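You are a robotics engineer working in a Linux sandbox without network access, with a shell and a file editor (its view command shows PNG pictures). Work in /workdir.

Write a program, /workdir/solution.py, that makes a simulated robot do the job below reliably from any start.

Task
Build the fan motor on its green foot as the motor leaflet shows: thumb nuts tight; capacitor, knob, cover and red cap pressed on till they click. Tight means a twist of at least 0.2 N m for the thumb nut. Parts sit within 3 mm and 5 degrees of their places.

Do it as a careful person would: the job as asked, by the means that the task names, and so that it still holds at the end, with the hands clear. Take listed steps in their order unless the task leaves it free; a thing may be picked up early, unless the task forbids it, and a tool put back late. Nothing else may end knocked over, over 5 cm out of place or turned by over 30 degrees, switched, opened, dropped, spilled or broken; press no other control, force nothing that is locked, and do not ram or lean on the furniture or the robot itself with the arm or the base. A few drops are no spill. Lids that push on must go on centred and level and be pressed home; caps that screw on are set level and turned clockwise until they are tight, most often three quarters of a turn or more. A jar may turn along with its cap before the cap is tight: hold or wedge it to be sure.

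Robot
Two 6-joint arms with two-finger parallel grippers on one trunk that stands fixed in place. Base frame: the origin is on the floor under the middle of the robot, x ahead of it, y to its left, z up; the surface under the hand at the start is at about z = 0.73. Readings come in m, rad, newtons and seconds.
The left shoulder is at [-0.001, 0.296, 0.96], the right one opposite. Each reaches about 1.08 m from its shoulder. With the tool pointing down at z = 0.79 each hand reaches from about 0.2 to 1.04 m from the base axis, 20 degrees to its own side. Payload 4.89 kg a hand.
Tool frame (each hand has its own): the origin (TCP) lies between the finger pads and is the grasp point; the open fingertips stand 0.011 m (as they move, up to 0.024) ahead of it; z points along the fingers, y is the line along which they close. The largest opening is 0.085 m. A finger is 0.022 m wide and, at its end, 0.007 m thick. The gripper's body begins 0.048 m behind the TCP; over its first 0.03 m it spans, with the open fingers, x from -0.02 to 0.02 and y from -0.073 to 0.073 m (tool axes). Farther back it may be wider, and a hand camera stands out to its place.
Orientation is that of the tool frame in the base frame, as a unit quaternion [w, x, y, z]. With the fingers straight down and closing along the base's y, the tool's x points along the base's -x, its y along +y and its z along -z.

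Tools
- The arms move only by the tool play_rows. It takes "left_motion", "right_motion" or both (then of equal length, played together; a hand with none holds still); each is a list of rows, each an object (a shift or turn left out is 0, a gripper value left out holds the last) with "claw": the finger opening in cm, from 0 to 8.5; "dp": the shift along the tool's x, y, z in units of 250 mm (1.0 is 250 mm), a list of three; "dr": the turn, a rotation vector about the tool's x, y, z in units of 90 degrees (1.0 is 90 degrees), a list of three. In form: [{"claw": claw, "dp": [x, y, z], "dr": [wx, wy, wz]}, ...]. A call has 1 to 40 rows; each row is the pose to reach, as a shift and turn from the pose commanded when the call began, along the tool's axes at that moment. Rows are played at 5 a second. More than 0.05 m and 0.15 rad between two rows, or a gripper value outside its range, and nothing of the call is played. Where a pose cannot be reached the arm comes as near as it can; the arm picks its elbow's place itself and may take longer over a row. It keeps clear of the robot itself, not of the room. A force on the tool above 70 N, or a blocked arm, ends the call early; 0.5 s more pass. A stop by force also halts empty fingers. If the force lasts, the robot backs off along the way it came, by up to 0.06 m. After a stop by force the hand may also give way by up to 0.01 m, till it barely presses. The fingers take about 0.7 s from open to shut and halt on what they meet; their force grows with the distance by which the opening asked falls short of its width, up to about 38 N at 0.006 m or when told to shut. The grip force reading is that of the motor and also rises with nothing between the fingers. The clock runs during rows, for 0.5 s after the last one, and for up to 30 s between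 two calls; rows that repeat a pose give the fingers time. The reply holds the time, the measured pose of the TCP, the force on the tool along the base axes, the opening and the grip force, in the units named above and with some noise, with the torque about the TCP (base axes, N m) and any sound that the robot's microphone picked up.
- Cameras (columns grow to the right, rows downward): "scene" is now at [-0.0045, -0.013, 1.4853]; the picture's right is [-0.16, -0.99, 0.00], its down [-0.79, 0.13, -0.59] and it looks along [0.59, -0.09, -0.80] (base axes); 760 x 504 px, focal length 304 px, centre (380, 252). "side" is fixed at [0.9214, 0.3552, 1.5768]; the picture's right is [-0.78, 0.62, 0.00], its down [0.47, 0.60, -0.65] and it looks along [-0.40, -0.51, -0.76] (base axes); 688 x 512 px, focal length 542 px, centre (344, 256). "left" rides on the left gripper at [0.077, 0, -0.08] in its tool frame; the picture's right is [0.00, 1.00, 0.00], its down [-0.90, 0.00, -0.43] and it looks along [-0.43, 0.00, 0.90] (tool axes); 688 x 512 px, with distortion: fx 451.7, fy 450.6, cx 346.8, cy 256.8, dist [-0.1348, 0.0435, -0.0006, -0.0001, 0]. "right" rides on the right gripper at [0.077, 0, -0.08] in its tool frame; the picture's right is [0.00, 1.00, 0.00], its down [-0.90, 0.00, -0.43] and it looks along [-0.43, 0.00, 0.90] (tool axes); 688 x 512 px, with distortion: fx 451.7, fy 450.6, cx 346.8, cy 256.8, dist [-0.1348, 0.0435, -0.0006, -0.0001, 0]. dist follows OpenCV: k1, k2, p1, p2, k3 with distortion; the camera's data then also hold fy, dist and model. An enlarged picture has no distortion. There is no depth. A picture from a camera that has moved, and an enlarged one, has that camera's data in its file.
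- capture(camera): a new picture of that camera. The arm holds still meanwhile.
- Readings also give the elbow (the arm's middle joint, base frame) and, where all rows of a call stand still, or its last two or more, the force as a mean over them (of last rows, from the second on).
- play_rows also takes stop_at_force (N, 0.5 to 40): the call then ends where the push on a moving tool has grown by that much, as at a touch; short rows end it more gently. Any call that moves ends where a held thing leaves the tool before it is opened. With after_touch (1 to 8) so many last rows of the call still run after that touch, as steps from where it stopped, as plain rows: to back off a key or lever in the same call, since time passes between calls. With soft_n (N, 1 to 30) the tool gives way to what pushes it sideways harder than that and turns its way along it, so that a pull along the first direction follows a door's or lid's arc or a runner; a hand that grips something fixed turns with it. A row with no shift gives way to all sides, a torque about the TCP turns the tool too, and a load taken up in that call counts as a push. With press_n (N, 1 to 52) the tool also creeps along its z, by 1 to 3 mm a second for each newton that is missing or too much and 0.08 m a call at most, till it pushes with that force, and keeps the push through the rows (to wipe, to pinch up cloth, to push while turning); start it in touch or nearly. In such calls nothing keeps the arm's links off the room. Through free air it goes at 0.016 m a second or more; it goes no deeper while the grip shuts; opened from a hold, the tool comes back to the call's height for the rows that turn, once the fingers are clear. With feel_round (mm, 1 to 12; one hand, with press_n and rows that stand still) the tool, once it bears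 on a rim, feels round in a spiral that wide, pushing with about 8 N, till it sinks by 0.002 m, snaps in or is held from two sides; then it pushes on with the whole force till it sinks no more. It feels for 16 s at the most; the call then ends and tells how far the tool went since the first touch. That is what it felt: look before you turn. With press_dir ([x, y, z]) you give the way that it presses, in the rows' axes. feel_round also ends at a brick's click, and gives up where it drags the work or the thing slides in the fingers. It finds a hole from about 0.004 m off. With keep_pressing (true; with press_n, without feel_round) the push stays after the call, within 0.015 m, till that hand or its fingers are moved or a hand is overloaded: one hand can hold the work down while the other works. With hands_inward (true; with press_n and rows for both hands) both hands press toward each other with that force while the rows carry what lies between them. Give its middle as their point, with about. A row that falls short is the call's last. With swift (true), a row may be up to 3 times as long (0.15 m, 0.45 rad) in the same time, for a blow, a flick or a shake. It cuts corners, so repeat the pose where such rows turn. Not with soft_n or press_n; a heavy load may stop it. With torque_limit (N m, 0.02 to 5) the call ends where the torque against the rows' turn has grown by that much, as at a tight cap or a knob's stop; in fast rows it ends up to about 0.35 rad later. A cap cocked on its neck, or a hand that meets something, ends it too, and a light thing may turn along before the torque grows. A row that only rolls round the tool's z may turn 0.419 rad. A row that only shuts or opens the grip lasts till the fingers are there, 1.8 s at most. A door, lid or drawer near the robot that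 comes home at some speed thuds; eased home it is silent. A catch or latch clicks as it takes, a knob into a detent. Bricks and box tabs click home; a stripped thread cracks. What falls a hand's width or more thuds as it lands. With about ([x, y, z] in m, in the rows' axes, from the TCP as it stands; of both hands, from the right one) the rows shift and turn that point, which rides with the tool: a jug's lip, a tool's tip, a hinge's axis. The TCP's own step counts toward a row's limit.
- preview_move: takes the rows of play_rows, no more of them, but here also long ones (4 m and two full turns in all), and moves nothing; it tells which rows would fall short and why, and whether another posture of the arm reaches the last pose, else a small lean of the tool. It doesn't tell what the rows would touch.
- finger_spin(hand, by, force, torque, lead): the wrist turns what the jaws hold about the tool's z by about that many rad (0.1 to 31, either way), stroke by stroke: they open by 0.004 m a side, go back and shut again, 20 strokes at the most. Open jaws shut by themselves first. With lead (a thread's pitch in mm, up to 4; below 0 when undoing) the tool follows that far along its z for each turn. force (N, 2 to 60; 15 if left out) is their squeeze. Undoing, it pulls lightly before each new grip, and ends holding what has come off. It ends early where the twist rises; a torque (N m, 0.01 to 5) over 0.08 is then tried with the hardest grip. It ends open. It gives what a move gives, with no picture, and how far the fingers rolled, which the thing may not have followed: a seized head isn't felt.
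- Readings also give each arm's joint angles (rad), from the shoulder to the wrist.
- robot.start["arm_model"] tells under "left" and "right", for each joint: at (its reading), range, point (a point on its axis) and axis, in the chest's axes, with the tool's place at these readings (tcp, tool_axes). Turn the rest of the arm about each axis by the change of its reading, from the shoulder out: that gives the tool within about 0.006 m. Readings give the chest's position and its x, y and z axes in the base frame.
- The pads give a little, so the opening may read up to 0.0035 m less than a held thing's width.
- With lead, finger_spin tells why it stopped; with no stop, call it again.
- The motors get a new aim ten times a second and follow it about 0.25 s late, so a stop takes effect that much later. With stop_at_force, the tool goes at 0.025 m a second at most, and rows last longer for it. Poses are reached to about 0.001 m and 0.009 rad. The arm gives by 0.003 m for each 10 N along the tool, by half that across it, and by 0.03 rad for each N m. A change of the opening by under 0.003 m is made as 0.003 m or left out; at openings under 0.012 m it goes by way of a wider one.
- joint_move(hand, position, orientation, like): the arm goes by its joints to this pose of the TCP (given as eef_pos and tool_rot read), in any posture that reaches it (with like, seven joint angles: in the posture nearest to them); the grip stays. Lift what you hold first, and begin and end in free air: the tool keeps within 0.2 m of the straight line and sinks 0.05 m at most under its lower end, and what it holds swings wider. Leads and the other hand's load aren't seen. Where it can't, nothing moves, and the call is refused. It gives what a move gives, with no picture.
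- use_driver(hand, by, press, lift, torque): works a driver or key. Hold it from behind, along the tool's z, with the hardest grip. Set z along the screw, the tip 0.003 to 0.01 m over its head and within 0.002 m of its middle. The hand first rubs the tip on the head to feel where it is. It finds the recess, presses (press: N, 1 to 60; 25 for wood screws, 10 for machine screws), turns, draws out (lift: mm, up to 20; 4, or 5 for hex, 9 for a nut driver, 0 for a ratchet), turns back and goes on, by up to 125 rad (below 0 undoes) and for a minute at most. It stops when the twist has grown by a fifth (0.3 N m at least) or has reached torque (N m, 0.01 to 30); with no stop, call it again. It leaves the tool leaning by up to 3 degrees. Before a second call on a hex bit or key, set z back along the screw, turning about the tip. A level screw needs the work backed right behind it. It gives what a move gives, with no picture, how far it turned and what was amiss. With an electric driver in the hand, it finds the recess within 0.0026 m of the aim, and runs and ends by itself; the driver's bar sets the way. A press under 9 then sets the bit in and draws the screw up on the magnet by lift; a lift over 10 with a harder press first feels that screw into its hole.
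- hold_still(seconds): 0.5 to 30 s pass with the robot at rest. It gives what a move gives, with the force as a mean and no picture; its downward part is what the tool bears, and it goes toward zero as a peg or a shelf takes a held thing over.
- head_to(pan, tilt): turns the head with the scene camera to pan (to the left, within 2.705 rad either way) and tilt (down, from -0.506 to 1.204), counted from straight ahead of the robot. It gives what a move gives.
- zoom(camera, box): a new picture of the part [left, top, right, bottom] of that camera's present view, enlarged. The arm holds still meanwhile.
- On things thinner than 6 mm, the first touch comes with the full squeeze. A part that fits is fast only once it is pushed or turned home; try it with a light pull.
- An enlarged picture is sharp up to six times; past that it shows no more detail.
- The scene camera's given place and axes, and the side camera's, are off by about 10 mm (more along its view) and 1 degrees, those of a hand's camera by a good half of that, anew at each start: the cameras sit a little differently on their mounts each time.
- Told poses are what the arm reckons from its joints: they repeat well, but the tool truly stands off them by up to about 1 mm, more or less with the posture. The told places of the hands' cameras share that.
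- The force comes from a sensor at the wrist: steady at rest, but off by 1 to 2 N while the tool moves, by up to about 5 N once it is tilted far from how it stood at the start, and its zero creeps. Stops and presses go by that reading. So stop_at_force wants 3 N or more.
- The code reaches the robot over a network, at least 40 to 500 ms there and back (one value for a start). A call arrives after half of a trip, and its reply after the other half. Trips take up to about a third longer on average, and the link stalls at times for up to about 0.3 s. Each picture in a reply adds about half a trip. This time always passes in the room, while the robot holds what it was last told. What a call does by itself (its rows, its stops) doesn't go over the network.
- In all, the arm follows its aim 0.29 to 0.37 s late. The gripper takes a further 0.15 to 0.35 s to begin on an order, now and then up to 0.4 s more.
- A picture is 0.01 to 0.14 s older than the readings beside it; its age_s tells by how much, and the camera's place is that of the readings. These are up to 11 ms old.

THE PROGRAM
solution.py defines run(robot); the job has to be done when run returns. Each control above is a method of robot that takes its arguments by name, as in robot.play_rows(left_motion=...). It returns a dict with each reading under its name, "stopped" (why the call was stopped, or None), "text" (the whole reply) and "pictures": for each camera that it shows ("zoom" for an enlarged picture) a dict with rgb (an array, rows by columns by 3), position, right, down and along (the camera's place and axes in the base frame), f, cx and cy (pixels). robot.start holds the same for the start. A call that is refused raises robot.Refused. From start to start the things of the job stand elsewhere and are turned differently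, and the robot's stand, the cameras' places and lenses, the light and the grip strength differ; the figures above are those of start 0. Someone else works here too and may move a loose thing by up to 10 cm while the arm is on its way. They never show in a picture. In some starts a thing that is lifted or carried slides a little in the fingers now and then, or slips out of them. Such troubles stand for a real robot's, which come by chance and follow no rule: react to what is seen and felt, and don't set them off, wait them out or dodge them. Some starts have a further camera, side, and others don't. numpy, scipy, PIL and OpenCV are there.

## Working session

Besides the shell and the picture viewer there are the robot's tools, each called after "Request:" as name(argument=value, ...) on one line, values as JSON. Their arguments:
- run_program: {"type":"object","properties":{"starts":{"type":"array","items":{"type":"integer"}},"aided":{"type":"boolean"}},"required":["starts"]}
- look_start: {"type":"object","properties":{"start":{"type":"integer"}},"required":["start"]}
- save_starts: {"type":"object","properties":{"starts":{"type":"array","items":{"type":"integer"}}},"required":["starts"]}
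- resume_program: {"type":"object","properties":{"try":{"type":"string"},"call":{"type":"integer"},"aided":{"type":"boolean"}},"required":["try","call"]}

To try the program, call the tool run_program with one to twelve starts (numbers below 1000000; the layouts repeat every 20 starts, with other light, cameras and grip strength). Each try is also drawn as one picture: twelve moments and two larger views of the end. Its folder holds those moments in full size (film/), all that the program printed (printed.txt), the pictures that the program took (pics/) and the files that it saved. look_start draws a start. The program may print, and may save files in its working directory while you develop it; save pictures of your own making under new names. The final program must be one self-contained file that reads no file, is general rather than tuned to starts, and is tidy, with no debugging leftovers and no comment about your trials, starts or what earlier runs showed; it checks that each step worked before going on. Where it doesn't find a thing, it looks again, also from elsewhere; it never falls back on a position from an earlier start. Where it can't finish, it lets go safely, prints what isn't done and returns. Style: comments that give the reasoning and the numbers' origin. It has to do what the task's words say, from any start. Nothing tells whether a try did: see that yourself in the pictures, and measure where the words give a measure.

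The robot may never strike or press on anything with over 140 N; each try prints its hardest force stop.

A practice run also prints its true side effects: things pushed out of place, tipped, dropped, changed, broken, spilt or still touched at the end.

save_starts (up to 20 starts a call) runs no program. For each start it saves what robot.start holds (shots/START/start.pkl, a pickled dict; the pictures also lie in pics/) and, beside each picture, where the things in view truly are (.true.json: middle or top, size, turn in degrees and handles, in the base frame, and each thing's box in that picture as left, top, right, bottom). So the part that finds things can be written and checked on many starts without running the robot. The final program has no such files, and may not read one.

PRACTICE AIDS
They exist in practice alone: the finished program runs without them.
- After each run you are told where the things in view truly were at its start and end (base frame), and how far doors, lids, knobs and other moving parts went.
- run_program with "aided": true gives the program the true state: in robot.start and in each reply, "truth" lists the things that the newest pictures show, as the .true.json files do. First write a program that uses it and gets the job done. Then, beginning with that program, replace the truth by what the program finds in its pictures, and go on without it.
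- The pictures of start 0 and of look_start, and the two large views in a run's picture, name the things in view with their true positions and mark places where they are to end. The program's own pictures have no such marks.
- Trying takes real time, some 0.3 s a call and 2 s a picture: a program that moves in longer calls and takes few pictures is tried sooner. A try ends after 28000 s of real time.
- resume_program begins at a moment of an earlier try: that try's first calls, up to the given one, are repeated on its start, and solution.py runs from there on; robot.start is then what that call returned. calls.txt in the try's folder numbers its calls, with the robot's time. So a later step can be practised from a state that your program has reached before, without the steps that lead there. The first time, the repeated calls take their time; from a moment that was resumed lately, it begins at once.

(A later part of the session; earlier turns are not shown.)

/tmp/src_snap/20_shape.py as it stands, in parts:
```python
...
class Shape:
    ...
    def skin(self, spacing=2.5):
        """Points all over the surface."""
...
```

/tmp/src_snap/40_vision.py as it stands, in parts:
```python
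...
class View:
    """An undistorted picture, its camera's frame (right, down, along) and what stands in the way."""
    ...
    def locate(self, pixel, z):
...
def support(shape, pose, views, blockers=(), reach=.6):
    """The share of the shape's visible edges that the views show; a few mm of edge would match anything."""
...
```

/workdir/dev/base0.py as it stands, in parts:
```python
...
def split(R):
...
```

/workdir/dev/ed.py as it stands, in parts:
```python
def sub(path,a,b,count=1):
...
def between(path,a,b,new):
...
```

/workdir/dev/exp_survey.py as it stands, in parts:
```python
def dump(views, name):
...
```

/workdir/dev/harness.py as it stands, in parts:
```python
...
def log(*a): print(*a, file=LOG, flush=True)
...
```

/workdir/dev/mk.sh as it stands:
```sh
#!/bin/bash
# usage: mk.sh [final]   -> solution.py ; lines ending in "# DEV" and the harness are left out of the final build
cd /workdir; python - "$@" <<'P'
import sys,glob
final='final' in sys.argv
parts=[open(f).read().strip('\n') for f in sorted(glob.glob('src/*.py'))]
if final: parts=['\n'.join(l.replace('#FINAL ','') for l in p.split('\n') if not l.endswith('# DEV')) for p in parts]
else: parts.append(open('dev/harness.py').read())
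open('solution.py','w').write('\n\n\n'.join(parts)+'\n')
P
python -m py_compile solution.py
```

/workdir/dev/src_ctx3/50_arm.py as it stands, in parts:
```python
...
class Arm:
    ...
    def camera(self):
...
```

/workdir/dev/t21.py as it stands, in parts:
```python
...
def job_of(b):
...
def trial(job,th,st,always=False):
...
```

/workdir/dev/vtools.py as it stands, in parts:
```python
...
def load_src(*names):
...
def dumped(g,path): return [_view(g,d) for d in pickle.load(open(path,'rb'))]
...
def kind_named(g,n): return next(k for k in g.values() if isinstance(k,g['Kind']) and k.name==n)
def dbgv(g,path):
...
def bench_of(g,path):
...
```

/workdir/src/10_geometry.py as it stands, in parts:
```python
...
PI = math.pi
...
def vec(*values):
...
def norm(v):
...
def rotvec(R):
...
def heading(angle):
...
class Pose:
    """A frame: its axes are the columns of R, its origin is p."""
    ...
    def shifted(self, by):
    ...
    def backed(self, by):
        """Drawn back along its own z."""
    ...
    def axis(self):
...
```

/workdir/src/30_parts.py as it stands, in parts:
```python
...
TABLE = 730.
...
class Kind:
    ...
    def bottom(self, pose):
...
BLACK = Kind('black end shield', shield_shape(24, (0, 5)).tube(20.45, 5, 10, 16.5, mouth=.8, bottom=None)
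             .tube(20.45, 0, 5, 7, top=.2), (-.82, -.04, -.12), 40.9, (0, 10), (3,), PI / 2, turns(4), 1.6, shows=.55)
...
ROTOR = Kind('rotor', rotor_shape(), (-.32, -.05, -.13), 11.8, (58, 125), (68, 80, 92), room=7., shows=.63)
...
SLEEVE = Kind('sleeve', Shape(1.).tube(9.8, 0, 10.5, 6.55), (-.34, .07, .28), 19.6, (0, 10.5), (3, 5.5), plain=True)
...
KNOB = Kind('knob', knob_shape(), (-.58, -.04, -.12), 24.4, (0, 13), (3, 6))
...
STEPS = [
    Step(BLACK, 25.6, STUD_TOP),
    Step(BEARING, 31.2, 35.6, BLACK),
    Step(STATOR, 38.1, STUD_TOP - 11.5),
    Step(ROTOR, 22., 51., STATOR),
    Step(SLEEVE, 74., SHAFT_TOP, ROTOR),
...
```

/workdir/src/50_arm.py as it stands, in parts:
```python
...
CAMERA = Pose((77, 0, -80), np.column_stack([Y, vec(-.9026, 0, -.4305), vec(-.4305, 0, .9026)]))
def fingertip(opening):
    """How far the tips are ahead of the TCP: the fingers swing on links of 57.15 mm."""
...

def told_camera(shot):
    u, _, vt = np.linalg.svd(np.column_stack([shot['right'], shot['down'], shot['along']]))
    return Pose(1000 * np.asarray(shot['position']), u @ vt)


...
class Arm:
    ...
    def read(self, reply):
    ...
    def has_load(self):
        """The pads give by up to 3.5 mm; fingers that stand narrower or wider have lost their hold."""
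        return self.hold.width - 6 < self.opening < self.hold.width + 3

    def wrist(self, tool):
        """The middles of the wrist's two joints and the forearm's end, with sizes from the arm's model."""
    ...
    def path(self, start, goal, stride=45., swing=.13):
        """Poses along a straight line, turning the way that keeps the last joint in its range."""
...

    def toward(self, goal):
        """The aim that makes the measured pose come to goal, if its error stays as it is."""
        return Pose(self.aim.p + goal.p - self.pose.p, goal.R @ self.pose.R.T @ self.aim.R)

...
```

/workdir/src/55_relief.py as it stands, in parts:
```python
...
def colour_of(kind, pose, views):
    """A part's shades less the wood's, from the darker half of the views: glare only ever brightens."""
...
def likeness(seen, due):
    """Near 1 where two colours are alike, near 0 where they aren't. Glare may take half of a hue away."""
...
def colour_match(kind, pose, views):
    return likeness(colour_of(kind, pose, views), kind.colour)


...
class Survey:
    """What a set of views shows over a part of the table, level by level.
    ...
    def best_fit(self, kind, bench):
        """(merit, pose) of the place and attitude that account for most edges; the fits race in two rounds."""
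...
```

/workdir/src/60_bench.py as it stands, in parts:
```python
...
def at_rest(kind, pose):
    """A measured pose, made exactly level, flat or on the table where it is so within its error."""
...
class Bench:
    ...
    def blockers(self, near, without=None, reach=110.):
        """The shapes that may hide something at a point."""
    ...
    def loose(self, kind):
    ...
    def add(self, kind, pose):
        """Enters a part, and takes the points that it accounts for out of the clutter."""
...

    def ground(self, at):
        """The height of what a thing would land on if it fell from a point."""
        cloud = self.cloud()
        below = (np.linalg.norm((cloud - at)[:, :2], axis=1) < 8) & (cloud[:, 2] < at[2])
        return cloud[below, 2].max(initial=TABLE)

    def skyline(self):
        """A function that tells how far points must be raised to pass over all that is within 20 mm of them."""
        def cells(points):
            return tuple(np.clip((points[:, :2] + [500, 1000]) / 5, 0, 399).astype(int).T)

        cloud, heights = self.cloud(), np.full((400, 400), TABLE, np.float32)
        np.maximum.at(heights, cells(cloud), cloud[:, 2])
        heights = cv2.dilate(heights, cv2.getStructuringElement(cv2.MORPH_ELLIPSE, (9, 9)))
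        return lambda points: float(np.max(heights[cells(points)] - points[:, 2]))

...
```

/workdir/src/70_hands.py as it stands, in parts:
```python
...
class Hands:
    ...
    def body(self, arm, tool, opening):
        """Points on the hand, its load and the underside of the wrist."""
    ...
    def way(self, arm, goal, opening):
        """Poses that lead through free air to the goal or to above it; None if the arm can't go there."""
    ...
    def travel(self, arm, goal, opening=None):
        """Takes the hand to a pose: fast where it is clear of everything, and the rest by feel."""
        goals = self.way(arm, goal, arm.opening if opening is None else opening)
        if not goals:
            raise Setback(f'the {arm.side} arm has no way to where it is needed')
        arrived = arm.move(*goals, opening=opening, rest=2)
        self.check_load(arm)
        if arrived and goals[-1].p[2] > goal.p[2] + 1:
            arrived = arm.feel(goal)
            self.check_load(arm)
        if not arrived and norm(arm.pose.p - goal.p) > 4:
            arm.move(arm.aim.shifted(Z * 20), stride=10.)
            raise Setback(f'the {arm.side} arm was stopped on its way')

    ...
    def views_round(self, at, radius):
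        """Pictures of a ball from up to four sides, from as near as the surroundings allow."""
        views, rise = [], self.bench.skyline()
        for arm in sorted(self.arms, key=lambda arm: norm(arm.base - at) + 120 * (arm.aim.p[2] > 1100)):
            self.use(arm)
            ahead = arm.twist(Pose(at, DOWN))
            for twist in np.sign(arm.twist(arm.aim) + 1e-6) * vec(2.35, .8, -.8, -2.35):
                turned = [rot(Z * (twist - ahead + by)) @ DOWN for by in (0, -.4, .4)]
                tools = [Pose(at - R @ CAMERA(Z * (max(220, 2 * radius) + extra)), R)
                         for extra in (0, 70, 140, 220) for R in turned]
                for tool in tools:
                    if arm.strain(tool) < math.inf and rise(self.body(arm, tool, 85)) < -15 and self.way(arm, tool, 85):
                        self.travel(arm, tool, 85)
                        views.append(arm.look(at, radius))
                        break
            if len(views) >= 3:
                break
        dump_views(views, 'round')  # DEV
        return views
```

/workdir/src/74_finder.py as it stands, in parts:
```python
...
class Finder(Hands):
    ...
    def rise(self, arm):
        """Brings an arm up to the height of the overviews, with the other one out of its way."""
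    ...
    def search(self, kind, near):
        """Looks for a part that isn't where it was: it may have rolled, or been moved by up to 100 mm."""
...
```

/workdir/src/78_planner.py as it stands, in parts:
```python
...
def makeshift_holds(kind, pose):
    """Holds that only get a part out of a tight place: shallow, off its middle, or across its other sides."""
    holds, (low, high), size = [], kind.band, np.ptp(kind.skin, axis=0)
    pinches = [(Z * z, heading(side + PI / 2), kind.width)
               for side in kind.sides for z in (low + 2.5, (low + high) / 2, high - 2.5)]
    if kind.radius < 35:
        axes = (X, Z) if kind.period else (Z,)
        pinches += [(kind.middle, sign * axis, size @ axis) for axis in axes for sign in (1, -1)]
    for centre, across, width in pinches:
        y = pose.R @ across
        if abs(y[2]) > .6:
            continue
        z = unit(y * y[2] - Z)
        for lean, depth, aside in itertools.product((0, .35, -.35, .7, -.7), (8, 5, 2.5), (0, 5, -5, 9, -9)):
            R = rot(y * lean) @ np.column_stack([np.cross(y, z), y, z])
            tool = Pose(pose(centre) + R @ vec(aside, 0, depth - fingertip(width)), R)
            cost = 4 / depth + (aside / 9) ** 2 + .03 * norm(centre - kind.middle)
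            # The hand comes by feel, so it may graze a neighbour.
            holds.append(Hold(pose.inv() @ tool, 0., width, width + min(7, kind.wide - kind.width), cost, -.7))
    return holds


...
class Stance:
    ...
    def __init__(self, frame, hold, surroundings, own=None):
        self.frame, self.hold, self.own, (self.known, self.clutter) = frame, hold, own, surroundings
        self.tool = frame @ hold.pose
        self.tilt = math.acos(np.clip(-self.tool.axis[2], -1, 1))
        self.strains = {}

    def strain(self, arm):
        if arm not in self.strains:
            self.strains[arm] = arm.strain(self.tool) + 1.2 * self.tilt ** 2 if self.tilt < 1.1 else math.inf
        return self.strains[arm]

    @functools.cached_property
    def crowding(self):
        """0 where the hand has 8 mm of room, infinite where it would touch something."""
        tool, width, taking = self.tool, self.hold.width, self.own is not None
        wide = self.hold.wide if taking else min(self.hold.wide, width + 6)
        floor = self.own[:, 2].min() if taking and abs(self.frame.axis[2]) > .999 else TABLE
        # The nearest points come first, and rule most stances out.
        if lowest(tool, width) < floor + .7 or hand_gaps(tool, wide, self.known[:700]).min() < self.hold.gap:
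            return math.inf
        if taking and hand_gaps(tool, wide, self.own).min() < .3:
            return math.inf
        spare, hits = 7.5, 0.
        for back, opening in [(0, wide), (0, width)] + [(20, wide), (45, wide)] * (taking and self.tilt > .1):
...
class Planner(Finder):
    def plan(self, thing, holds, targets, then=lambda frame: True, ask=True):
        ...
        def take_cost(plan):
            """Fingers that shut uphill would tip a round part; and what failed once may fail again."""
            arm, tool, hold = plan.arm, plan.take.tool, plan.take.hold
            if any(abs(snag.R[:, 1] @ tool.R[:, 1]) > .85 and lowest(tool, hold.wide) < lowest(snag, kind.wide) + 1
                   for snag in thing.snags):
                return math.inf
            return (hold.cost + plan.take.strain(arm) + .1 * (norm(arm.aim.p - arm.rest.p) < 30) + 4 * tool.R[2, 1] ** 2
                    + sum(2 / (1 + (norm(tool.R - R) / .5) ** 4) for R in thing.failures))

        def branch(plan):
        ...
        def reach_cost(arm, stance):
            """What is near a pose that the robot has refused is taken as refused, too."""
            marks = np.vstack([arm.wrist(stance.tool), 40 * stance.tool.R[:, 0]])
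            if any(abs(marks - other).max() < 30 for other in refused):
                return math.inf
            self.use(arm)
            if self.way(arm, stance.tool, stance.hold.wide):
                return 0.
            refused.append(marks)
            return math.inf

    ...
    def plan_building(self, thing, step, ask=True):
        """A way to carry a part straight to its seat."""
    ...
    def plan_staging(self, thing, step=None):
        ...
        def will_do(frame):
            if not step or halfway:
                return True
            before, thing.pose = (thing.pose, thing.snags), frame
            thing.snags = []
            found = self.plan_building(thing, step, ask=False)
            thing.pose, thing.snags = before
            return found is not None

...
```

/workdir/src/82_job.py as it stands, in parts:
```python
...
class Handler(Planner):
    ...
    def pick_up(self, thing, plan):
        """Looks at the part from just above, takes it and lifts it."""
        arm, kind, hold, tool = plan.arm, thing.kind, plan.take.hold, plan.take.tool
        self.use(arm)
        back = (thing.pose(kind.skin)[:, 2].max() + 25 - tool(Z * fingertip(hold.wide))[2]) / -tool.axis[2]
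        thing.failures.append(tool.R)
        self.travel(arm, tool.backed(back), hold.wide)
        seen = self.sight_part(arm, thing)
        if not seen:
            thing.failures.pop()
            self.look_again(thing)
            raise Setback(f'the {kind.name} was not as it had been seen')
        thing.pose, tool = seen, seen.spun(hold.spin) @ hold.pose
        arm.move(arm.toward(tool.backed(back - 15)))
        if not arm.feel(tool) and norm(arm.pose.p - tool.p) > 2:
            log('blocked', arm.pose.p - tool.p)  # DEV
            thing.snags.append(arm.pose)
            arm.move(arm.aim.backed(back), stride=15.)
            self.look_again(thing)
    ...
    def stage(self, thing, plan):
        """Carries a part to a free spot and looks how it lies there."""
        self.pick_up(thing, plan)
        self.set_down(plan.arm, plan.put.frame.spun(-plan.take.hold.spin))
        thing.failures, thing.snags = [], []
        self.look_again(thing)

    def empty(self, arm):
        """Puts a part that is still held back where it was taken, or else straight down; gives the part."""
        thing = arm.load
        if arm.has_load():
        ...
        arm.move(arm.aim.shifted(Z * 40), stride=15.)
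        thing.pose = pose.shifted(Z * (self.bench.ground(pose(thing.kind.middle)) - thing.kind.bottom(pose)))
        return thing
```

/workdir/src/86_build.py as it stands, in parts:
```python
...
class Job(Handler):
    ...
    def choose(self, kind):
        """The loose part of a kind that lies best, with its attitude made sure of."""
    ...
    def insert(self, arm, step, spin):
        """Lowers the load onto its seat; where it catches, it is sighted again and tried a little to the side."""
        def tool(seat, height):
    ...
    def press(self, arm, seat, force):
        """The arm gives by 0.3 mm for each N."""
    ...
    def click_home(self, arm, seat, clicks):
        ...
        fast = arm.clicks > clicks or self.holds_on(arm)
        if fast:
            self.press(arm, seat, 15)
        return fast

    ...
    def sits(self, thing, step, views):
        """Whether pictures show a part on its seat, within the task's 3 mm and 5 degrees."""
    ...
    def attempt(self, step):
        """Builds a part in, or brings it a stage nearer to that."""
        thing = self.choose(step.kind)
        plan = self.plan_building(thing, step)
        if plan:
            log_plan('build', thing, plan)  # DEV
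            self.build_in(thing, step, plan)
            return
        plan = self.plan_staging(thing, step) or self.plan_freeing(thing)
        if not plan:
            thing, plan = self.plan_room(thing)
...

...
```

```bash
cd /workdir && sed -n 60,100p dev/vtools.py; cat dev/t22.py; cat > dev/t24.py <<'E'
import sys;sys.path.insert(0,'dev')
from vtools import *
G=load_src('1','2','3','4','5','6');globals().update(G)
np.set_printoptions(precision=2,suppress=True,linewidth=200)
d=pickle.load(open('runs/021_start8/dbgv/023_hover_sleeve_0.02.pkl','rb'))
v=View(cv2.imdecode(d['png'],1),Pose(*d['camera']),d['f'],d['centre'])
V=dumped(G,'runs/021_start8/views/3_round.pkl')
for z in (750,770,790,810,830): print(z,v.camera.p,v.locate((344,367),z),V[1].camera.p,V[1].locate((344,233),z))
V=dumped(G,'runs/021_start7/views/6_round.pkl');b=bench_of(G,'runs/021_start7/state_0.pkl');k=BLACK if 'BLACK' in G else kind_named(G,'black end shield')
b.things=[t for t in b.things if t.kind is not k]
at=vec(523.5,-21.7,764.7);reach=1.5*k.radius+9
sv=Survey(V,at-reach,at+reach,step=2.);m,P=sv.best_fit(k,b);bl=b.blockers(at)
print(m,support(k.shape,P,V,bl,1.),k.shows,colour_of(k,P,V),k.colour,[ (support(k.shape,P,[v],bl,1.),colour_of(k,P,[v])) for v in V], V[0].arm.wood)
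pickle.dump((P.p,P.R),open('dev/black7.pkl','wb'))
E
python dev/t24.py; sed -n 1,206p src/30_parts.py
```

```text
    return out
def _view(g,d):
    import cv2,types
    P=g['Pose'];tool=P(*d['tool'])
    v=g['View'](cv2.imdecode(d['png'],1),P(*d['camera']),d['f'],d['centre'],[(g['hand_shape'](round(d['opening']),False),tool)],types.SimpleNamespace(wood=d['wood']))
    v.tool,v.opening=tool,d['opening'];return v
def dumped(g,path): return [_view(g,d) for d in pickle.load(open(path,'rb'))]
def shape_named(g,n):
    if isinstance(n,list): return g['Assembly']([(shape_named(g,a),g['Pose'](*b)) for a,b in n])
    return g['FOOT'] if n=='FOOT' else kind_named(g,n).shape
def kind_named(g,n): return next(k for k in g.values() if isinstance(k,g['Kind']) and k.name==n)
def dbgv(g,path):
    d=pickle.load(open(path,'rb'));f=lambda L:[(shape_named(g,a),g['Pose'](*b)) for a,b in L]
    return _view(g,d),f(d['items']),f(d['blockers'])
def bench_of(g,path):
    st=pickle.load(open(path,'rb'));b=g['Bench']();P=g['Pose']
    b.foot=P(*st['foot']);b.clutter=st['clutter'].astype(float);b.sites=st['sites'];b.used=st['used']
    for name,p,built,ex in st['things']:
        t=g['Thing'](kind_named(g,name),P(*p));t.built=built;t.examined=ex;b.things.append(t)
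    return b
def rss(tag=''):
import sys;sys.path.insert(0,'dev')
from t21 import *
def aim_of(V):
    A=0;b=0
    for v in V:
        d=unit(v.ray(v.size/2));M=np.eye(3)-np.outer(d,d);A=A+M;b=b+M@v.camera.p
    return np.linalg.solve(A,b)
for run,state,n,k in (('6',10,11,NUT),('1',0,5,NUT),('7',11,4,KNOB),('13',12,6,CAPACITOR)):
    d=f'runs/020_start{run}';V=dumped(G,f'{d}/views/{n}_round.pkl');at=aim_of(V);b=bench_of(G,f'{d}/state_{state}.pkl')
    b.things=[t for t in b.things if not(t.kind is k and not t.built and (norm(t.middle-at)<50 or run=='6'))]
    r=1.5*k.radius+9;m,P=Survey(V,at-r,at+r,step=float(np.clip(k.radius/15,1,2))).best_fit(k,b)
    th=b.add(k,at_rest(k,P));job=job_of(b);st=STEPS[state if run!='1' else 7];print(run,round(m,2))
    trial(job,th,st,True)
    if run=='13':
        p=job.plan_building(th,st);th.snags.append(p.take.tool.backed(7/-p.take.tool.axis[2]));trial(job,th,st,True)
750 [116.04  43.57 871.78] [194.74  42.8  750.  ] [101.79  25.34 936.37] [185.2   40.67 750.  ]
770 [116.04  43.57 871.78] [181.82  42.93 770.  ] [101.79  25.34 936.37] [176.25  39.02 770.  ]
790 [116.04  43.57 871.78] [168.89  43.05 790.  ] [101.79  25.34 936.37] [167.29  37.38 790.  ]
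810 [116.04  43.57 871.78] [155.96  43.18 810.  ] [101.79  25.34 936.37] [158.34  35.73 810.  ]
830 [116.04  43.57 871.78] [143.04  43.31 830.  ] [101.79  25.34 936.37] [149.39  34.09 830.  ]
0.2869298311185258 0.6039530454959602 0.55 [-0.91 -0.17 -0.2 ] [-0.82 -0.04 -0.12] [(np.float64(0.6441180216954538), array([-0.94, -0.17, -0.19], dtype=float32)), (np.float64(0.5641130467601352), array([-0.88, -0.16, -0.21], dtype=float32)), (np.float64(0.5996414458392956), array([-0.7 , -0.15, -0.21], dtype=float32)), (np.float64(0.5951903006674221), array([-0.8 , -0.14, -0.19], dtype=float32))] [4.53 0.08 0.22]
# ---------------------------------------------------------------------------------------------
# The kit, as measured in close pictures. Each part's frame has its origin under the part's axis
# and z up as it is built in. The foot's origin is under the motor's axis, with -y toward the knob.
# ---------------------------------------------------------------------------------------------

TABLE = 730.
DIAGONALS = [heading(PI / 4 + k * PI / 2)[:2] for k in range(4)]
STUDS = [46.85 * d for d in DIAGONALS]
RING, SPINDLE, FRAME = (28, -74.2), (28.1, -122.4), (-26.25, -98.3)
PLATE, PLATE_MIDDLE, STUD_TOP = 16., Pose((0, -44.55, 0)), 113.4


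def foot_shape():
    shape = Shape(2.).box(109.8, 199.6, .5, PLATE, PLATE_MIDDLE.p[:2], rounding=4.)
    for at in STUDS:
        shape.tube(6.97, PLATE, 25, at=at, bottom=0).tube(2.75, 25, 96.4, at=at, top=None, bottom=None)
        shape.tube(2.95, 96.4, STUD_TOP, at=at, top=1.2, bottom=0, trust=2.)
    shape.tube(16.5, PLATE, 27.8, 12.75, RING, bottom=0, mouth=.8)
    shape.tube(9, PLATE, 21, at=SPINDLE, bottom=0).tube(2.9, 21, 33.7, at=SPINDLE, top=1., bottom=0)
    for side in (-1, 1):
        shape.box(2.9, 37.2, PLATE, 21.8, FRAME + vec(side * 11.1, 0), along=(1,))
        shape.box(25.1, 2.9, PLATE, 21.8, FRAME + vec(0, side * 20.05))
    return shape


def shield_shape(height, spokes):
    """The ring, ears and spokes that both end shields have."""
    shape = Shape().tube(42, 0, height, 38.6)
    for k, d in enumerate(DIAGONALS):
        shape.tube(7.2, 0, height, 3.55, STUDS[k])
        shape.box(19, 10, *spokes, 29.5 * d, PI / 4 + k * PI / 2, along=(0,))
    return shape


def stator_shape():
    shape = Shape().tube(40.6, 11.5, 29.6, 22.8)
    shape.tube(36.7, 27, 41.3, 25.3, top=3.5, mouth=3.5, bottom=None, trust=.5)
    shape.tube(36.7, 0, 14, 25.3, top=None, mouth=3.5, bottom=3.5, trust=.5)
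    for at in STUDS:
        shape.tube(7.1, 11.5, 29.6, 3.65, at)
    return shape


def rotor_shape():
    # The bright shaft's sides are faint, and any straight edge looks like them.
    shape = Shape().tube(5.9, 50.6, 118, top=None, bottom=None, trust=.4).tube(5.9, 118, 125, top=1.5, bottom=None)
    shape.tube(21.76, 28, 44.8).tube(20, 44.8, 48.3, 13, bottom=None).tube(20, 24.5, 28, 13, top=None, mouth=None)
    shape.tube(8.6, 44.8, 50.6, bottom=None).tube(8.6, 19.3, 28, top=None, trust=.3)
    return shape.tube(5.9, 0, 19.3, top=None, bottom=1.)


def bearing_shape():
    shape = Shape(1.).tube(15.94, 0, 10, 6.47)
    for r in (13.06, 9.34):
        shape.circle(r, 10).circle(r, 0, up=-1)
    return shape


def terminal_shape():
    shape = Shape(1.).box(36.2, 18.1, 0, 15.5, rounding=.6)
    for at in itertools.product((-12, 0, 12), (-4.5, 4.5)):
        shape.circle(2.67, 15.8, at)
    return shape


def cover_shape():
    shape = Shape(1.).solid(Pose((0, 0, 19)), (24.7, 15.7, 1.8))
    for a in (-1, 1):
        shape.solid(Pose((0, a * 14.35, 10.6)), (24.7, 1.35, 10.2)).solid(Pose((a * 23.35, 0, 10.6)), (1.35, 15.7, 10.2))
        shape.line(vec(-22, a * 13, 0), vec(22, a * 13, 0), -a * Y, -Z)
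        shape.line(vec(a * 22, -13, 0), vec(a * 22, 13, 0), -a * X, -Z)
        for b in (-1, 1):
            shape.line(vec(22.45 * a, 13.4 * b, 0), vec(22.45 * a, 13.4 * b, 20), a * X, b * Y, 2.9)
            z, r = (20.1, 1.1) if b > 0 else (.2, .2)
            shape.line(vec(-23, a * (16.3 - r), z), vec(23, a * (16.3 - r), z), a * Y, b * Z, r)
            shape.line(vec(a * (25.35 - r), -14, z), vec(a * (25.35 - r), 14, z), a * X, b * Z, r)
    return shape


def nut_shape():
    return Shape(1.).tube(12.35, 5.1, 14, 3.45).tube(7.05, 0, 5.1, 3.45, top=None, bottom=1., trust=.6)


def knob_shape():
    return Shape(1.).tube(12.2, 0, 13.1, top=.2).tube(11.8, 11, 15, top=1.8, bottom=None).circle(3.5, 0, up=-1)


def capacitor_shape():
    shape = Shape(1.).tube(12.55, 0, 52.2, top=2., bottom=2.).circle(10.3, 52.2)
    return shape.circle(12.55, 24.2, out=1, up=0).circle(12.55, 40, out=1, up=0)


def cap_shape():
    return Shape(1.).tube(11.05, 0, 12, top=2.4).circle(6.2, 0, up=-1)


def fan_shape():
    shape = Shape().tube(13, 0, 20, 6.1, trust=2.)
    # Half of a twisted blade's outline: out from the axis, across, and up from its middle.
    half = vec((12, 5, 5.3), (40, 18.7, 5.8), (50.8, 18.8, 4.6), (59.7, 9.3, 2))
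    corners = np.vstack([half * [1, -1, -1], [60.4, 0, 0], half[::-1]])
    for k in range(5):
        blade = upright((0, 0, 10.3), k * 2 * PI / 5)
        for a, b in zip(blade(corners), blade(corners[1:])):
            shape.line(a, b, Z, Z, trust=.5).line(a, b, -Z, -Z, trust=.5)
        for out, length, width, pitch in ((17, 4, 7, .65), (27, 6, 10, .42), (44, 11, 14, .27)):
            shape.solid(blade @ Pose((out, 0, 0), rot(X * pitch)), (length, width, .3))
    return shape


class Kind:
    """A kind of part and how it can be held.

    colour: its mean shades (see shades) less those of the table's wood.
    width, band: the width that the fingers shut on, and between which heights it has it.
    tips: heights on the part for the fingertips, the best first.
    period: the turn about its axis after which it is the same again, 0 if it is round.
    sides: the directions, counted from its y, along which the fingers may shut.
    room: the gap between each open finger and the part.
    plain: it is the same upside down.
    shows: the share of its edges that pictures show (see support); dark and rounded parts show fewer.
    """

    def __init__(self, name, shape, colour, width, band, tips, period=0., sides=turns(24), room=5., plain=False,
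                 shows=.68):
        self.name, self.shape, self.colour = name, shape, vec(*colour)
        self.width, self.band, self.tips = width, band, tips
        self.period, self.sides, self.plain, self.shows = period, sides, plain, shows
        self.wide = min(width + 2 * room, 85)
        self.skin = shape.skin()
        self.height = self.skin[:, 2].max()
        self.girth = abs(self.skin[:, 1]).max()
        self.middle = vec(0, 0, self.height / 2)
        self.radius = float(np.linalg.norm(self.skin - self.middle, axis=1).max())
        self.flip = Pose(2 * self.middle, rot(X * PI))
        inner = np.random.default_rng(0).uniform(self.skin.min(0), self.skin.max(0), (4000, 3))
        self.core = inner[shape.distances(inner) < -.8][:80]

    def turn_between(self, a, b):
        """The angle between two poses, leaving out turns after which the part looks the same."""
        b = b @ self.flip if self.plain and a.axis @ b.axis < 0 else b
        return angle_between(a.axis, b.axis) + (abs(wrap((a.inv() @ b).yaw, self.period)) if self.period else 0)

    def bottom(self, pose):
        return pose(self.skin)[:, 2].min()


FOOT = foot_shape()
FOOT_SKIN = FOOT.skin()
# The shields are as wide as the open hand, so they are taken by their hubs.
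BLACK = Kind('black end shield', shield_shape(24, (0, 5)).tube(20.45, 5, 10, 16.5, mouth=.8, bottom=None)
             .tube(20.45, 0, 5, 7, top=.2), (-.82, -.04, -.12), 40.9, (0, 10), (3,), PI / 2, turns(4), 1.6, shows=.55)
# The silver shield's boss is held best across eight flats.
SILVER = Kind('silver end shield', shield_shape(32, (29, 32)).tube(20.56, 21, 32, 7, mouth=None)
              .tube(12.9, 32, 42, 6.9, bottom=None), (-.31, -.06, -.15), 25.8, (32, 42), (33.5,), PI / 2,
              turns(8) + PI / 8)
STATOR = Kind('stator', stator_shape(), (-.51, .08, .02), 81.2, (11.5, 29.6), (15, 20), PI / 2, turns(4), 1.9, True,
              shows=.49)
ROTOR = Kind('rotor', rotor_shape(), (-.32, -.05, -.13), 11.8, (58, 125), (68, 80, 92), room=7., shows=.63)
BEARING = Kind('bearing', bearing_shape(), (-.13, .03, -.08), 31.9, (0, 10), (2.5, 5.5), plain=True, shows=.74)
SLEEVE = Kind('sleeve', Shape(1.).tube(9.8, 0, 10.5, 6.55), (-.34, .07, .28), 19.6, (0, 10.5), (3, 5.5), plain=True)
NUT = Kind('thumb nut', nut_shape(), (-.34, .07, .32), 24.5, (5.1, 14), (6,), shows=.65)
KNOB = Kind('knob', knob_shape(), (-.58, -.04, -.12), 24.4, (0, 13), (3, 6))
CAPACITOR = Kind('capacitor', capacitor_shape(), (.09, -.11, -.24), 25.1, (18, 50), (26, 33), shows=.78)
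TERMINAL = Kind('terminal block', terminal_shape(), (.25, -.06, -.11), 18.1, (0, 15.5), (8,), PI, turns(2), shows=.72)
COVER = Kind('cover', cover_shape(), (-.22, .07, .46), 32.6, (0, 20), (8, 13), PI, turns(2), shows=.78)
COLLAR = Kind('collar', Shape(1.).tube(15.1, 0, 7.6, 6.37), (.31, -.08, -.19), 30.2, (0, 7.6), (2,), plain=True,
              shows=.74)
FAN = Kind('fan', fan_shape(), (-.07, -.38, -.54), 26, (15.6, 20), (16,), 2 * PI / 5, plain=True)
CAP = Kind('red cap', cap_shape(), (-.24, .39, .13), 22.1, (0, 9.6), (2.5,))


class Step:
    """One part to build in.

    seat: its place in the foot's frame. entry: how far above that it first meets its mate, which
    is the foot or a part built in before. inside: how far above its seat it is past all that it
    can catch on; from there it drops, clicks or is screwed home.
    """

    def __init__(self, kind, z, entry, mate=None, at=(0, 0), yaw=0., finish=None, inside=5.):
        self.kind, self.seat, self.entry = kind, upright((*at, z), yaw), entry - z
        self.inside = {'click': self.entry - .8, 'screw': 8.}.get(finish, min(inside, self.entry - 2.5))
        self.mate, self.finish, self.thing = mate, finish, None


TIGHT = .2
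SHAFT_TOP = 147.
# The leaflet's order. Each height is the sum of the parts underneath. The nuts go on crosswise.
STEPS = [
    Step(BLACK, 25.6, STUD_TOP),
    Step(BEARING, 31.2, 35.6, BLACK),
    Step(STATOR, 38.1, STUD_TOP - 11.5),
    Step(ROTOR, 22., 51., STATOR),
    Step(SLEEVE, 74., SHAFT_TOP, ROTOR),
    Step(BEARING, 84.3, SHAFT_TOP, ROTOR),
    Step(SILVER, 67.8, SHAFT_TOP - 21, ROTOR, inside=3.5),
    *(Step(NUT, 100., STUD_TOP, at=STUDS[k], finish='screw') for k in (0, 2, 1, 3)),
    Step(KNOB, 21., 33.7, at=SPINDLE, finish='click'),
    Step(CAPACITOR, PLATE, 27.8, at=RING, finish='click'),
    Step(TERMINAL, PLATE, 21.8, at=FRAME, yaw=PI / 2),
    Step(COVER, PLATE, 32., at=FRAME, yaw=PI / 2, finish='click'),
    Step(COLLAR, 110., SHAFT_TOP, ROTOR),
    Step(FAN, 118., SHAFT_TOP, ROTOR, yaw=-PI / 2),
    Step(CAP, 138., SHAFT_TOP, ROTOR, finish='click'),
]
```

```bash
cd /workdir && cat > dev/slips.py <<'E'
import sys,re,glob,pickle
import numpy as np
for r in sys.argv[1:]:
  for d in sorted(glob.glob('/workdir/runs/%03d_*'%int(r))):
    L=open(d+'/log.txt').read().split('\n');tg=0;name='';foot=None;pg=None
    try: foot=pickle.load(open(d+'/state_0.pkl','rb'))['foot'][0]
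    except Exception: continue
    for i,l in enumerate(L):
        if l.startswith('PLAN'): name=l[5:32]
        m=re.search(r'claw=(\S+) t=(\S+) p=\[([^\]]*)\]',l)
        if m:
            t=float(m[2]);p=np.array(m[3].split(),float)
            if m[1]=='0.00': tg=t;pg=p
        if 'left the tool' in l:
            ex=next((x for x in L[i:] if x.startswith('examine')),'')
            print(d[-11:],name,f'dt {t-tg:.1f}','from',np.round(pg-foot),'at',np.round(p-foot),l.split('(')[0].strip()[8:],'|',re.sub(r'\s+',' ',ex[ex.find('[('):][:52]))
E
python dev/slips.py 18 19 20 21; grep -c PLAN runs/021_*/log.txt | tr '\n' ' '
```

```text
020_start13 build bearing right lean -0 dt 1.7 from [ 259. -335.   27.] at [ 259. -335.   52.] in row 4 | [(1.07, '[ 916.93 -245.48 735.97]', 0), (1.05, '[ 9
/020_start6 build thumb nut right lean  dt 6.4 from [ 220. -372.   31.] at [-27.  24. 192.] hud | stopped in row 15 | ]
/020_start7 build sleeve right lean -0  dt 4.4 from [ 189. -429.   30.] at [ 128. -290.  203.] in row 8 | [(0.25, '[ 627.61 -292.27 772.22]', 76), (0.23, '[ 
/020_start9 build bearing left lean -0  dt 1.3 from [-181. -264.   29.] at [-181. -263.   55.] in row 4 | [(1.14, '[ 427.07 -275.06 735.35]', 0), (1.14, '[ 4
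/020_start9 build stator right lean -0  dt 3.3 from [-160.  216.   32.] at [-147.  197.  161.] in row 4 | [(0.96, '[452.91 198.2 750.75]', 0), (0.37, '[455.0
021_start10 build bearing right lean -0 dt 5.2 from [119. -49.  26.] at [ 89. -37. 118.] in row 4 | [(-76, 0.13, '[682.78 35.72 752.41]', 94), (-91, 0.
021_start13 build stator left lean -0 w dt 4.5 from [-48. 145.  33.] at [-21.  64. 161.] in row 6 | [(-99, 0.05, '[654.05 123.49 782.23]', 22), (-99, 0.
/021_start4 build capacitor right lean  dt 6.3 from [ 151. -401.   27.] at [ 102. -278.   71.] in row 11 | ]
/021_start4 build terminal block right  dt 7.1 from [ -26. -392.   44.] at [ -27. -252.   67.] in row 15 | [(110, 0.37, '[ 524.55 -333.02 748.25]', 0), (22, 0
/021_start6 build silver end shield lef dt 6.1 from [-73. 199.  57.] at [-28.  80. 188.] in row 7 | [(-99, 0.07, '[566.45 144.03 784.28]', 107), (-99, 0
/021_start7 build black end shield righ dt 6.0 from [-152.   55.   26.] at [  0.  -0. 156.] in row 12 | [(306, 0.26, '[524.29 -20.86 764.86]', 8), (138, 0.2
runs/021_start1/log.txt:22 runs/021_start10/log.txt:20 runs/021_start11/log.txt:8 runs/021_start13/log.txt:23 runs/021_start4/log.txt:20 runs/021_start5/log.txt:20 runs/021_start6/log.txt:22 runs/021_start7/log.txt:1 runs/021_start8/log.txt:9 runs/021_start9/log.txt:20 
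```

```bash
cd /workdir && cp -r src dev/src_ctx6 && cat dev/ed.py && cat dev/t21.py | head -50 && cat src/10_geometry.py | sed -n 1,40p
```

```text
def sub(path,a,b,count=1):
    path='/workdir/src/'+[f for f in __import__('os').listdir('/workdir/src') if f.startswith(path)][0] if path[0].isdigit() else path
    s=open(path).read(); assert a in s,(path,a); open(path,'w').write(s.replace(a,b,count))
def between(path,a,b,new):
    path='/workdir/src/'+[f for f in __import__('os').listdir('/workdir/src') if f.startswith(path)][0] if path[0].isdigit() else path
    s=open(path).read(); i=s.index(a); j=s.index(b,i+1) if b else len(s); open(path,'w').write(s[:i]+new+s[j:])
# planner on saved states: t21.py RUN.START[:state]
import sys;sys.path.insert(0,'dev')
from vtools import *
G=load_src();globals().update(G)
np.set_printoptions(precision=1,suppress=True,linewidth=200)
class Fake:
    start=pickle.load(open('shots/0/start.pkl','rb'))
    def preview_move(s,**k):
        assert all(len(v)<=40 for v in k.values()); return {'text':'ok'}
def show(w,th,p,d):
    if not p: print('  ',w,'NO PLAN',th.kind.name,th.middle,round(math.degrees(th.pose.tilt)),f'{d:.1f}s');return
    h=p.take.hold;lean=math.degrees(math.atan2(-h.pose.axis[0],-h.pose.axis[2]))
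    print('  ',w,th.kind.name,th.middle,round(math.degrees(th.pose.tilt)),p.arm.side,f'lean {lean:.0f} w {h.width:.0f} cost {h.cost:.1f} low {lowest(p.take.tool,h.width)-730:.1f} tilts {math.degrees(p.take.tilt):.0f} {math.degrees(p.put.tilt):.0f} crowd {p.take.crowding:.2f} {p.put.crowding:.2f} {d:.1f}s',flush=True)
def job_of(b):
    job=Job(Fake());job.bench=b
    for a in job.arms: a.aim=a.pose=a.rest
    return job
def trial(job,th,st,always=False):
    t=time.time();p=job.plan_building(th,st)
    if p and (always or p.take.crowding>1 or time.time()-t>4): show('build',th,p,time.time()-t)
    if not p:
        t=time.time();p=job.plan_staging(th,st);show('stage',th,p,time.time()-t)
        t=time.time();p=job.plan_freeing(th);show('free',th,p,time.time()-t)
if __name__=='__main__':
  for s in sys.argv[1:]:
    print(s);fp,fR,th,rel=pickle.load(open(f'dev/scene{s}.pkl','rb'))
    b=Bench();job=job_of(b);b.foot=Pose(fp,fR);b.clutter=spread_evenly(rel[rel[:,2]>735],2.5);b.forget(b.foot(FOOT_SKIN));b.drop_specks()
    for n,p,R in th:
        P=Pose(p,R);k=kind_named(G,n)
        if P.tilt<.25 and n!='cover': P=P.turned(shortest_turn(P.axis,Z),P(k.middle))
        b.add(k,at_rest(k,P))
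    b.drop_specks()
    for st in STEPS:
        loose=b.loose(st.kind)
        if not loose: continue
        th=loose[0];trial(job,th,st);th.pose=b.foot@st.seat;th.built=True
import collections
import contextlib
import functools
import heapq
import itertools
import math

import cv2
import numpy as np
from scipy.sparse import coo_matrix
from scipy.sparse.csgraph import connected_components
from scipy.spatial import Delaunay, cKDTree
from scipy.spatial.transform import Rotation

# Lengths are in mm, angles in rad and forces in N; readings are converted as they come in.
X, Y, Z = np.eye(3)
PI = math.pi


# ---------------------------------------------------------------------------------------------
# Geometry
# ---------------------------------------------------------------------------------------------

def vec(*values):
    return np.array(values, float)


def first(pair):
    return pair[0]


def norm(v):
    return float(np.linalg.norm(v))


def unit(v):
    return v / np.maximum(np.linalg.norm(v, axis=-1, keepdims=True), 1e-12)


def rot(v):
```

```bash
cd /workdir && cat > dev/t25.py <<'E'
import sys;sys.path.insert(0,'dev')
from vtools import *
G=load_src('1','2','3','4','5','6');globals().update(G)
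np.set_printoptions(precision=2,suppress=True,linewidth=200)
import collections
R=collections.defaultdict(list)
for f in sorted(glob.glob('runs/021_*/dbgv/*built*')):
    v,items,bl=dbgv(G,f);sh,P=items[0];k=next(k for k in G.values() if isinstance(k,Kind) and k.shape is sh)
    R[k.name].append([*(colour_of(k,P,[v])-k.colour),colour_match(k,P,[v])])
for n,r in R.items():
    r=np.array(r);print(n,len(r),r.mean(0),'sd',r.std(0),'min',r[:,3].min().round(2))
E
python dev/t25.py
```

```text
black end shield 9 [ 0.1  -0.13 -0.1   0.21] sd [0.08 0.   0.   0.02] min 0.18
bearing 16 [-0.   -0.05 -0.05  0.97] sd [0.1  0.03 0.03 0.03] min 0.92
stator 9 [-0.05 -0.   -0.01  1.  ] sd [0.1  0.01 0.01 0.01] min 0.98
rotor 8 [-0.07  0.02  0.01  0.95] sd [0.15 0.02 0.03 0.05] min 0.86
sleeve 7 [-0.03 -0.04 -0.16  1.  ] sd [0.11 0.01 0.03 0.  ] min 0.99
silver end shield 7 [0.06 0.   0.   1.  ] sd [0.08 0.01 0.01 0.  ] min 0.99
thumb nut 28 [ 0.19 -0.03 -0.08  0.97] sd [0.13 0.02 0.06 0.05] min 0.83
knob 7 [-0.09 -0.09 -0.07  0.53] sd [0.06 0.01 0.01 0.06] min 0.45
capacitor 7 [ 0.01 -0.04 -0.05  0.89] sd [0.22 0.02 0.03 0.08] min 0.73
terminal block 6 [ 0.05 -0.01  0.01  1.  ] sd [0.06 0.   0.01 0.  ] min 1.0
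cover 6 [ 0.2  -0.04  0.15  0.88] sd [0.11 0.01 0.03 0.04] min 0.84
collar 6 [-0.06  0.    0.02  1.  ] sd [0.1  0.   0.01 0.01] min 0.97
fan 6 [ 0.11 -0.01 -0.01  1.  ] sd [0.07 0.01 0.01 0.01] min 0.98
red cap 6 [ 0.02  0.01 -0.11  0.96] sd [0.04 0.02 0.02 0.01] min 0.95
```

```bash
cd /workdir && python - <<'E'
import sys;sys.path.insert(0,'dev')
from ed import *
sub('55','''    return likeness(colour_of(kind, pose, views), kind.colour)
''','''    """Over the foot, the black parts mirror its green."""
    seen, tints = colour_of(kind, pose, views), (0, .5, 1) if kind in (BLACK, KNOB) else (0,)
    return max(likeness(seen, kind.colour + tint * vec(0, -.13, -.1)) for tint in tints)
''')
# commanded pose
sub('50','''    def toward(self, goal):''','''    def recheck_aim(self):
        """A stop leaves some doubt about the commanded pose; in free air it is the measured one, to 1 mm."""
        if norm(self.aim.p - self.pose.p) > 2 or norm(rotvec(self.aim.R.T @ self.pose.R)) > .01:
            log('AIM off', self.side, self.aim.p - self.pose.p, rotvec(self.aim.R @ self.pose.R.T) * 1000)  # DEV
            self.aim = self.pose

    def toward(self, goal):''')
sub('70','''        goals = self.way(arm, goal, arm.opening if opening is None else opening)
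''','''        arm.recheck_aim()
        goals = self.way(arm, goal, arm.opening if opening is None else opening)
''')
sub('50','''def told_camera(shot):''','''def in_sight(point, tool):
    """The robot's stand reaches out to x = 163 at z = 800, and hides the table's edge from a camera over it."""
    eye = tool(CAMERA.p)
    return np.interp(800, (point[2], max(eye[2], point[2] + 1)), (point[0], eye[0])) > 180


def told_camera(shot):''')
sub('70','''                    if arm.strain(tool) < math.inf and rise(self.body(arm, tool, 85)) < -15 and self.way(arm, tool, 85):
''','''                    if (arm.strain(tool) < math.inf and in_sight(at, tool) and rise(self.body(arm, tool, 85)) < -15
                            and self.way(arm, tool, 85)):
''')
# hover
sub('78','''        self.strains = {}

    def strain(self, arm):
        if arm not in self.strains:
            self.strains[arm] = arm.strain(self.tool) + 1.2 * self.tilt ** 2 if self.tilt < 1.1 else math.inf
        return self.strains[arm]
''','''        self.strains = {}

    @functools.cached_property
    def hover(self):
        """Where the hand comes from: along its fingers from 25 mm over the part, or, with the part, from above."""
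        if self.own is None:
            return self.tool.shifted(Z * 60)
        tip = self.tool(Z * fingertip(self.hold.wide))
        return self.tool.backed((self.own[:, 2].max() + 25 - tip[2]) / math.cos(self.tilt))

    def strain(self, arm):
        if self.tilt > 1.1:
            return math.inf
        if arm not in self.strains:
            self.strains[arm] = arm.strain(self.tool) + 1.2 * self.tilt ** 2
            if self.tilt > .1 and arm.strain(self.hover) == math.inf:
                self.strains[arm] = math.inf
        return self.strains[arm]
''')
sub('78','''            return (hold.cost + plan.take.strain(arm) + .1 * (norm(arm.aim.p - arm.rest.p) < 30) + 4 * tool.R[2, 1] ** 2
                    + sum(2 / (1 + (norm(tool.R - R) / .5) ** 4) for R in thing.failures))
''','''            failed = sum(2 / (1 + (norm(tool.R - R) / .5) ** 4) for R in thing.failures)
            if failed > 3.5 or plan.take.strain(arm) == math.inf:
                return math.inf
            return (hold.cost + plan.take.strain(arm) + failed + 4 * tool.R[2, 1] ** 2
                    + .1 * (norm(arm.aim.p - arm.rest.p) < 30) + 3 * (not in_sight(thing.middle, plan.take.hover)))
''')
sub('78','''            if self.way(arm, stance.tool, stance.hold.wide):
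''','''            if all(self.way(arm, tool, stance.hold.wide) for tool in [stance.tool, stance.hover][:1 + (stance.tilt > .1)]):
''')
sub('82','''        back = (thing.pose(kind.skin)[:, 2].max() + 25 - tool(Z * fingertip(hold.wide))[2]) / -tool.axis[2]
        thing.failures.append(tool.R)
        self.travel(arm, tool.backed(back), hold.wide)
''','''        back = norm(plan.take.hover.p - tool.p)
        thing.failures.append(tool.R)
        self.travel(arm, plan.take.hover, hold.wide)
''')
sub('82','''            thing.failures.pop()
''','')
sub('86','''        thing.snags = []
        for gap''','''        thing.failures, thing.snags = [], []
        for gap''')
# landing
between('60','    def ground(self, at):','    def skyline','''    def fall(self, skin):
        """How far a thing can fall before it meets something, by the points of its skin."""
        cloud = self.cloud()
        gap, nearest = cKDTree(skin[:, :2]).query(cloud[:, :2], distance_upper_bound=6.)
        return skin[:, 2].min() - cloud[(gap < 6) & (cloud[:, 2] < skin[:, 2].min() + 3), 2].max(initial=TABLE)

''')
sub('60',"gap, nearest = cKDTree(skin[:, :2]).query(cloud[:, :2], distance_upper_bound=6.)","gap = cKDTree(skin[:, :2]).query(cloud[:, :2], distance_upper_bound=6.)[0]")
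sub('82','''pose.shifted(Z * (self.bench.ground(pose(thing.kind.middle)) - thing.kind.bottom(pose)))''','''pose.shifted(-Z * self.bench.fall(pose(thing.kind.skin)))''')
sub('86','''        if fast:
            self.press(arm, seat, 15)''','''        if fast and arm.force[2] < 12:
            self.press(arm, seat, 15)''')
sub('86','''        thing = self.choose(step.kind)
        plan = self.plan_building(thing, step)
''','''        thing = self.choose(step.kind)
        # A part that slipped out over its seat may have slid home by itself.
        if (not step.finish and norm(thing.middle - (self.bench.foot @ step.seat)(step.kind.middle)) < 2
                and self.sits(thing, step, self.views_round(thing.middle, step.kind.radius + 16))):
            thing.built, step.thing = True, thing
            return
        plan = self.plan_building(thing, step)
''')
E
cat > dev/t26.py <<'E'
import sys;sys.path.insert(0,'dev')
from t21 import *
b=bench_of(G,'runs/021_start7/state_0.pkl');b.things=[t for t in b.things if t.kind is not BLACK]
th=b.add(BLACK,at_rest(BLACK,Pose(*pickle.load(open('dev/black7.pkl','rb')))));trial(job_of(b),th,STEPS[0],True)
for d,i,k in (('021_start11',3,ROTOR),('021_start8',4,SLEEVE)):
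    b=bench_of(G,f'runs/{d}/state_{i}.pkl');job=job_of(b);th=b.loose(k)[0];trial(job,th,STEPS[i],True)
    p=job.plan_building(th,STEPS[i])
    if p: print(p.take.hover.p,p.take.hover(CAMERA.p),norm(p.arm.wrist(p.take.hover)[2]-p.arm.base),norm(p.arm.wrist(p.take.tool)[2]-p.arm.base))
E
python dev/t26.py; python dev/t20.py 21.7:4,6,9 
```

```text
   stage NO PLAN black end shield [524.1 -20.8 764.9] 8 0.8s
   free NO PLAN black end shield [524.1 -20.8 764.9] 8 5.8s
   build rotor [777.6  49.8 751.7] 90 left lean -56 w 12 cost 1.0 low 2.1 tilts 44 56 crowd 3.09 0.18 0.5s
[831.3 106.1 815.9] [796.  152.2 910.6] 791.0879664620528 766.0024894378669
   build sleeve [194.7  43.8 735.2] 0 right lean -0 w 20 cost 0.1 low 5.5 tilts 0 0 crowd 0.00 0.28 1.5s
[194.7  43.8 789.4] [174.8 -30.6 869.4] 371.02806954661384 366.5069287117968
21.7 4 black end shield 0.87 [524.3 -20.9 764.9] 8 low 16.4 16s 1011/0.87/8 403/0.64/8 -227/0.42/18 -303/0.38/17 -370/0.37/5 -418/0.33/20
21.7 6 black end shield 1.10 [524.1 -20.8 764.9] 8 low 16.4 16s 1590/1.10/8 1590/1.10/8 748/0.78/8 647/0.74/8 -37/0.50/16 -48/0.50/16
21.7 9 black end shield 1.06 [524.2 -20.7 764.9] 8 low 16.4 15s 1455/1.06/8 1453/1.06/8 574/0.72/8 38/0.53/16 -5/0.51/14 -162/0.45/18
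```

```bash
cd /workdir && python - <<'E'
import sys;sys.path.insert(0,'dev')
from ed import *
sub('30',"""    shows: the share of its edges that pictures show (see support); dark and rounded parts show fewer.
""","""    shows: the share of its edges that pictures show (see support); dark and rounded parts show fewer.
    wall: of a wide ring, the radius, height and thickness at which flat fingers can pinch its wall.
""")
sub('30',"shows=.68):","shows=.68, wall=None):")
sub('30',"self.period, self.sides, self.plain, self.shows = period, sides, plain, shows","self.period, self.sides, self.plain, self.shows, self.wall = period, sides, plain, shows, wall")
sub('30',"(3,), PI / 2, turns(4), 1.6, shows=.55)","(3,), PI / 2, turns(4), 1.6, shows=.55,\n             wall=(39.5, 15, 5.))")
sub('30',"turns(8) + PI / 8)","turns(8) + PI / 8, wall=(39.5, 18, 5.))")
sub('30',"              shows=.49)","              shows=.49, wall=(30.3, 22, 20.6))")
between('78',"    holds, (low, high), size = [], kind.band","    for centre, across, width in pinches",'''    holds, (low, high), size = [], kind.band, np.ptp(kind.skin, axis=0)
    room = min(7, kind.wide - kind.width)
    pinches = [(Z * z, heading(side + PI / 2), kind.width, room)
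               for side in kind.sides for z in (low + 2.5, (low + high) / 2, high - 2.5)]
    if kind.radius < 35:
        axes = (X, Z) if kind.period else (Z,)
        pinches += [(kind.middle, sign * axis, size @ axis, room) for axis in axes for sign in (1, -1)]
    if kind.wall:
        radius, z, width = kind.wall
        pinches += [(heading(side + by) * radius + Z * z, sign * heading(side + by), width, 8)
                    for side in turns(4) for by in (0, -.25, .25) for sign in (1, -1)]
''')
sub('78',"for centre, across, width in pinches","for centre, across, width, room in pinches")
sub('78',"width, width + min(7, kind.wide - kind.width), cost","width, width + room, cost")
sub('78',"shallow, off its middle, or across its other sides","shallow, off its middle, across other sides or a wall")
sub('50',"return self.hold.width - 6 < self.opening","return max(self.hold.width - 6, 1) < self.opening")
E
python dev/t26.py
```

```text
   stage NO PLAN black end shield [524.1 -20.8 764.9] 8 0.9s
   free black end shield [524.1 -20.8 764.9] 8 right lean -7 w 5 cost 1.7 low 29.3 tilts 1 8 crowd 0.16 0.00 5.0s
   build rotor [777.6  49.8 751.7] 90 left lean -56 w 12 cost 1.0 low 2.1 tilts 44 56 crowd 3.09 0.18 0.6s
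[831.3 106.1 815.9] [796.  152.2 910.6] 791.0879664620528 766.0024894378669
   build sleeve [194.7  43.8 735.2] 0 right lean -0 w 20 cost 0.1 low 5.5 tilts 0 0 crowd 0.00 0.28 1.8s
[194.7  43.8 789.4] [174.8 -30.6 869.4] 371.02806954661384 366.5069287117968
```

```bash
cd /workdir && python - <<'E'
s=open('dev/mk.sh').read()
s=s.replace("parts.append(open('dev/harness.py').read())","parts.append(open('dev/harness.py').read().replace(\"json.load(open('/workdir/dev/opt.json'))\",open('dev/opt.json').read().strip()))")
open('dev/mk.sh','w').write(s)
E
dev/mk.sh && grep -n "^OPT" solution.py
```

```text
2376:OPT = {"setbacks":5}
```

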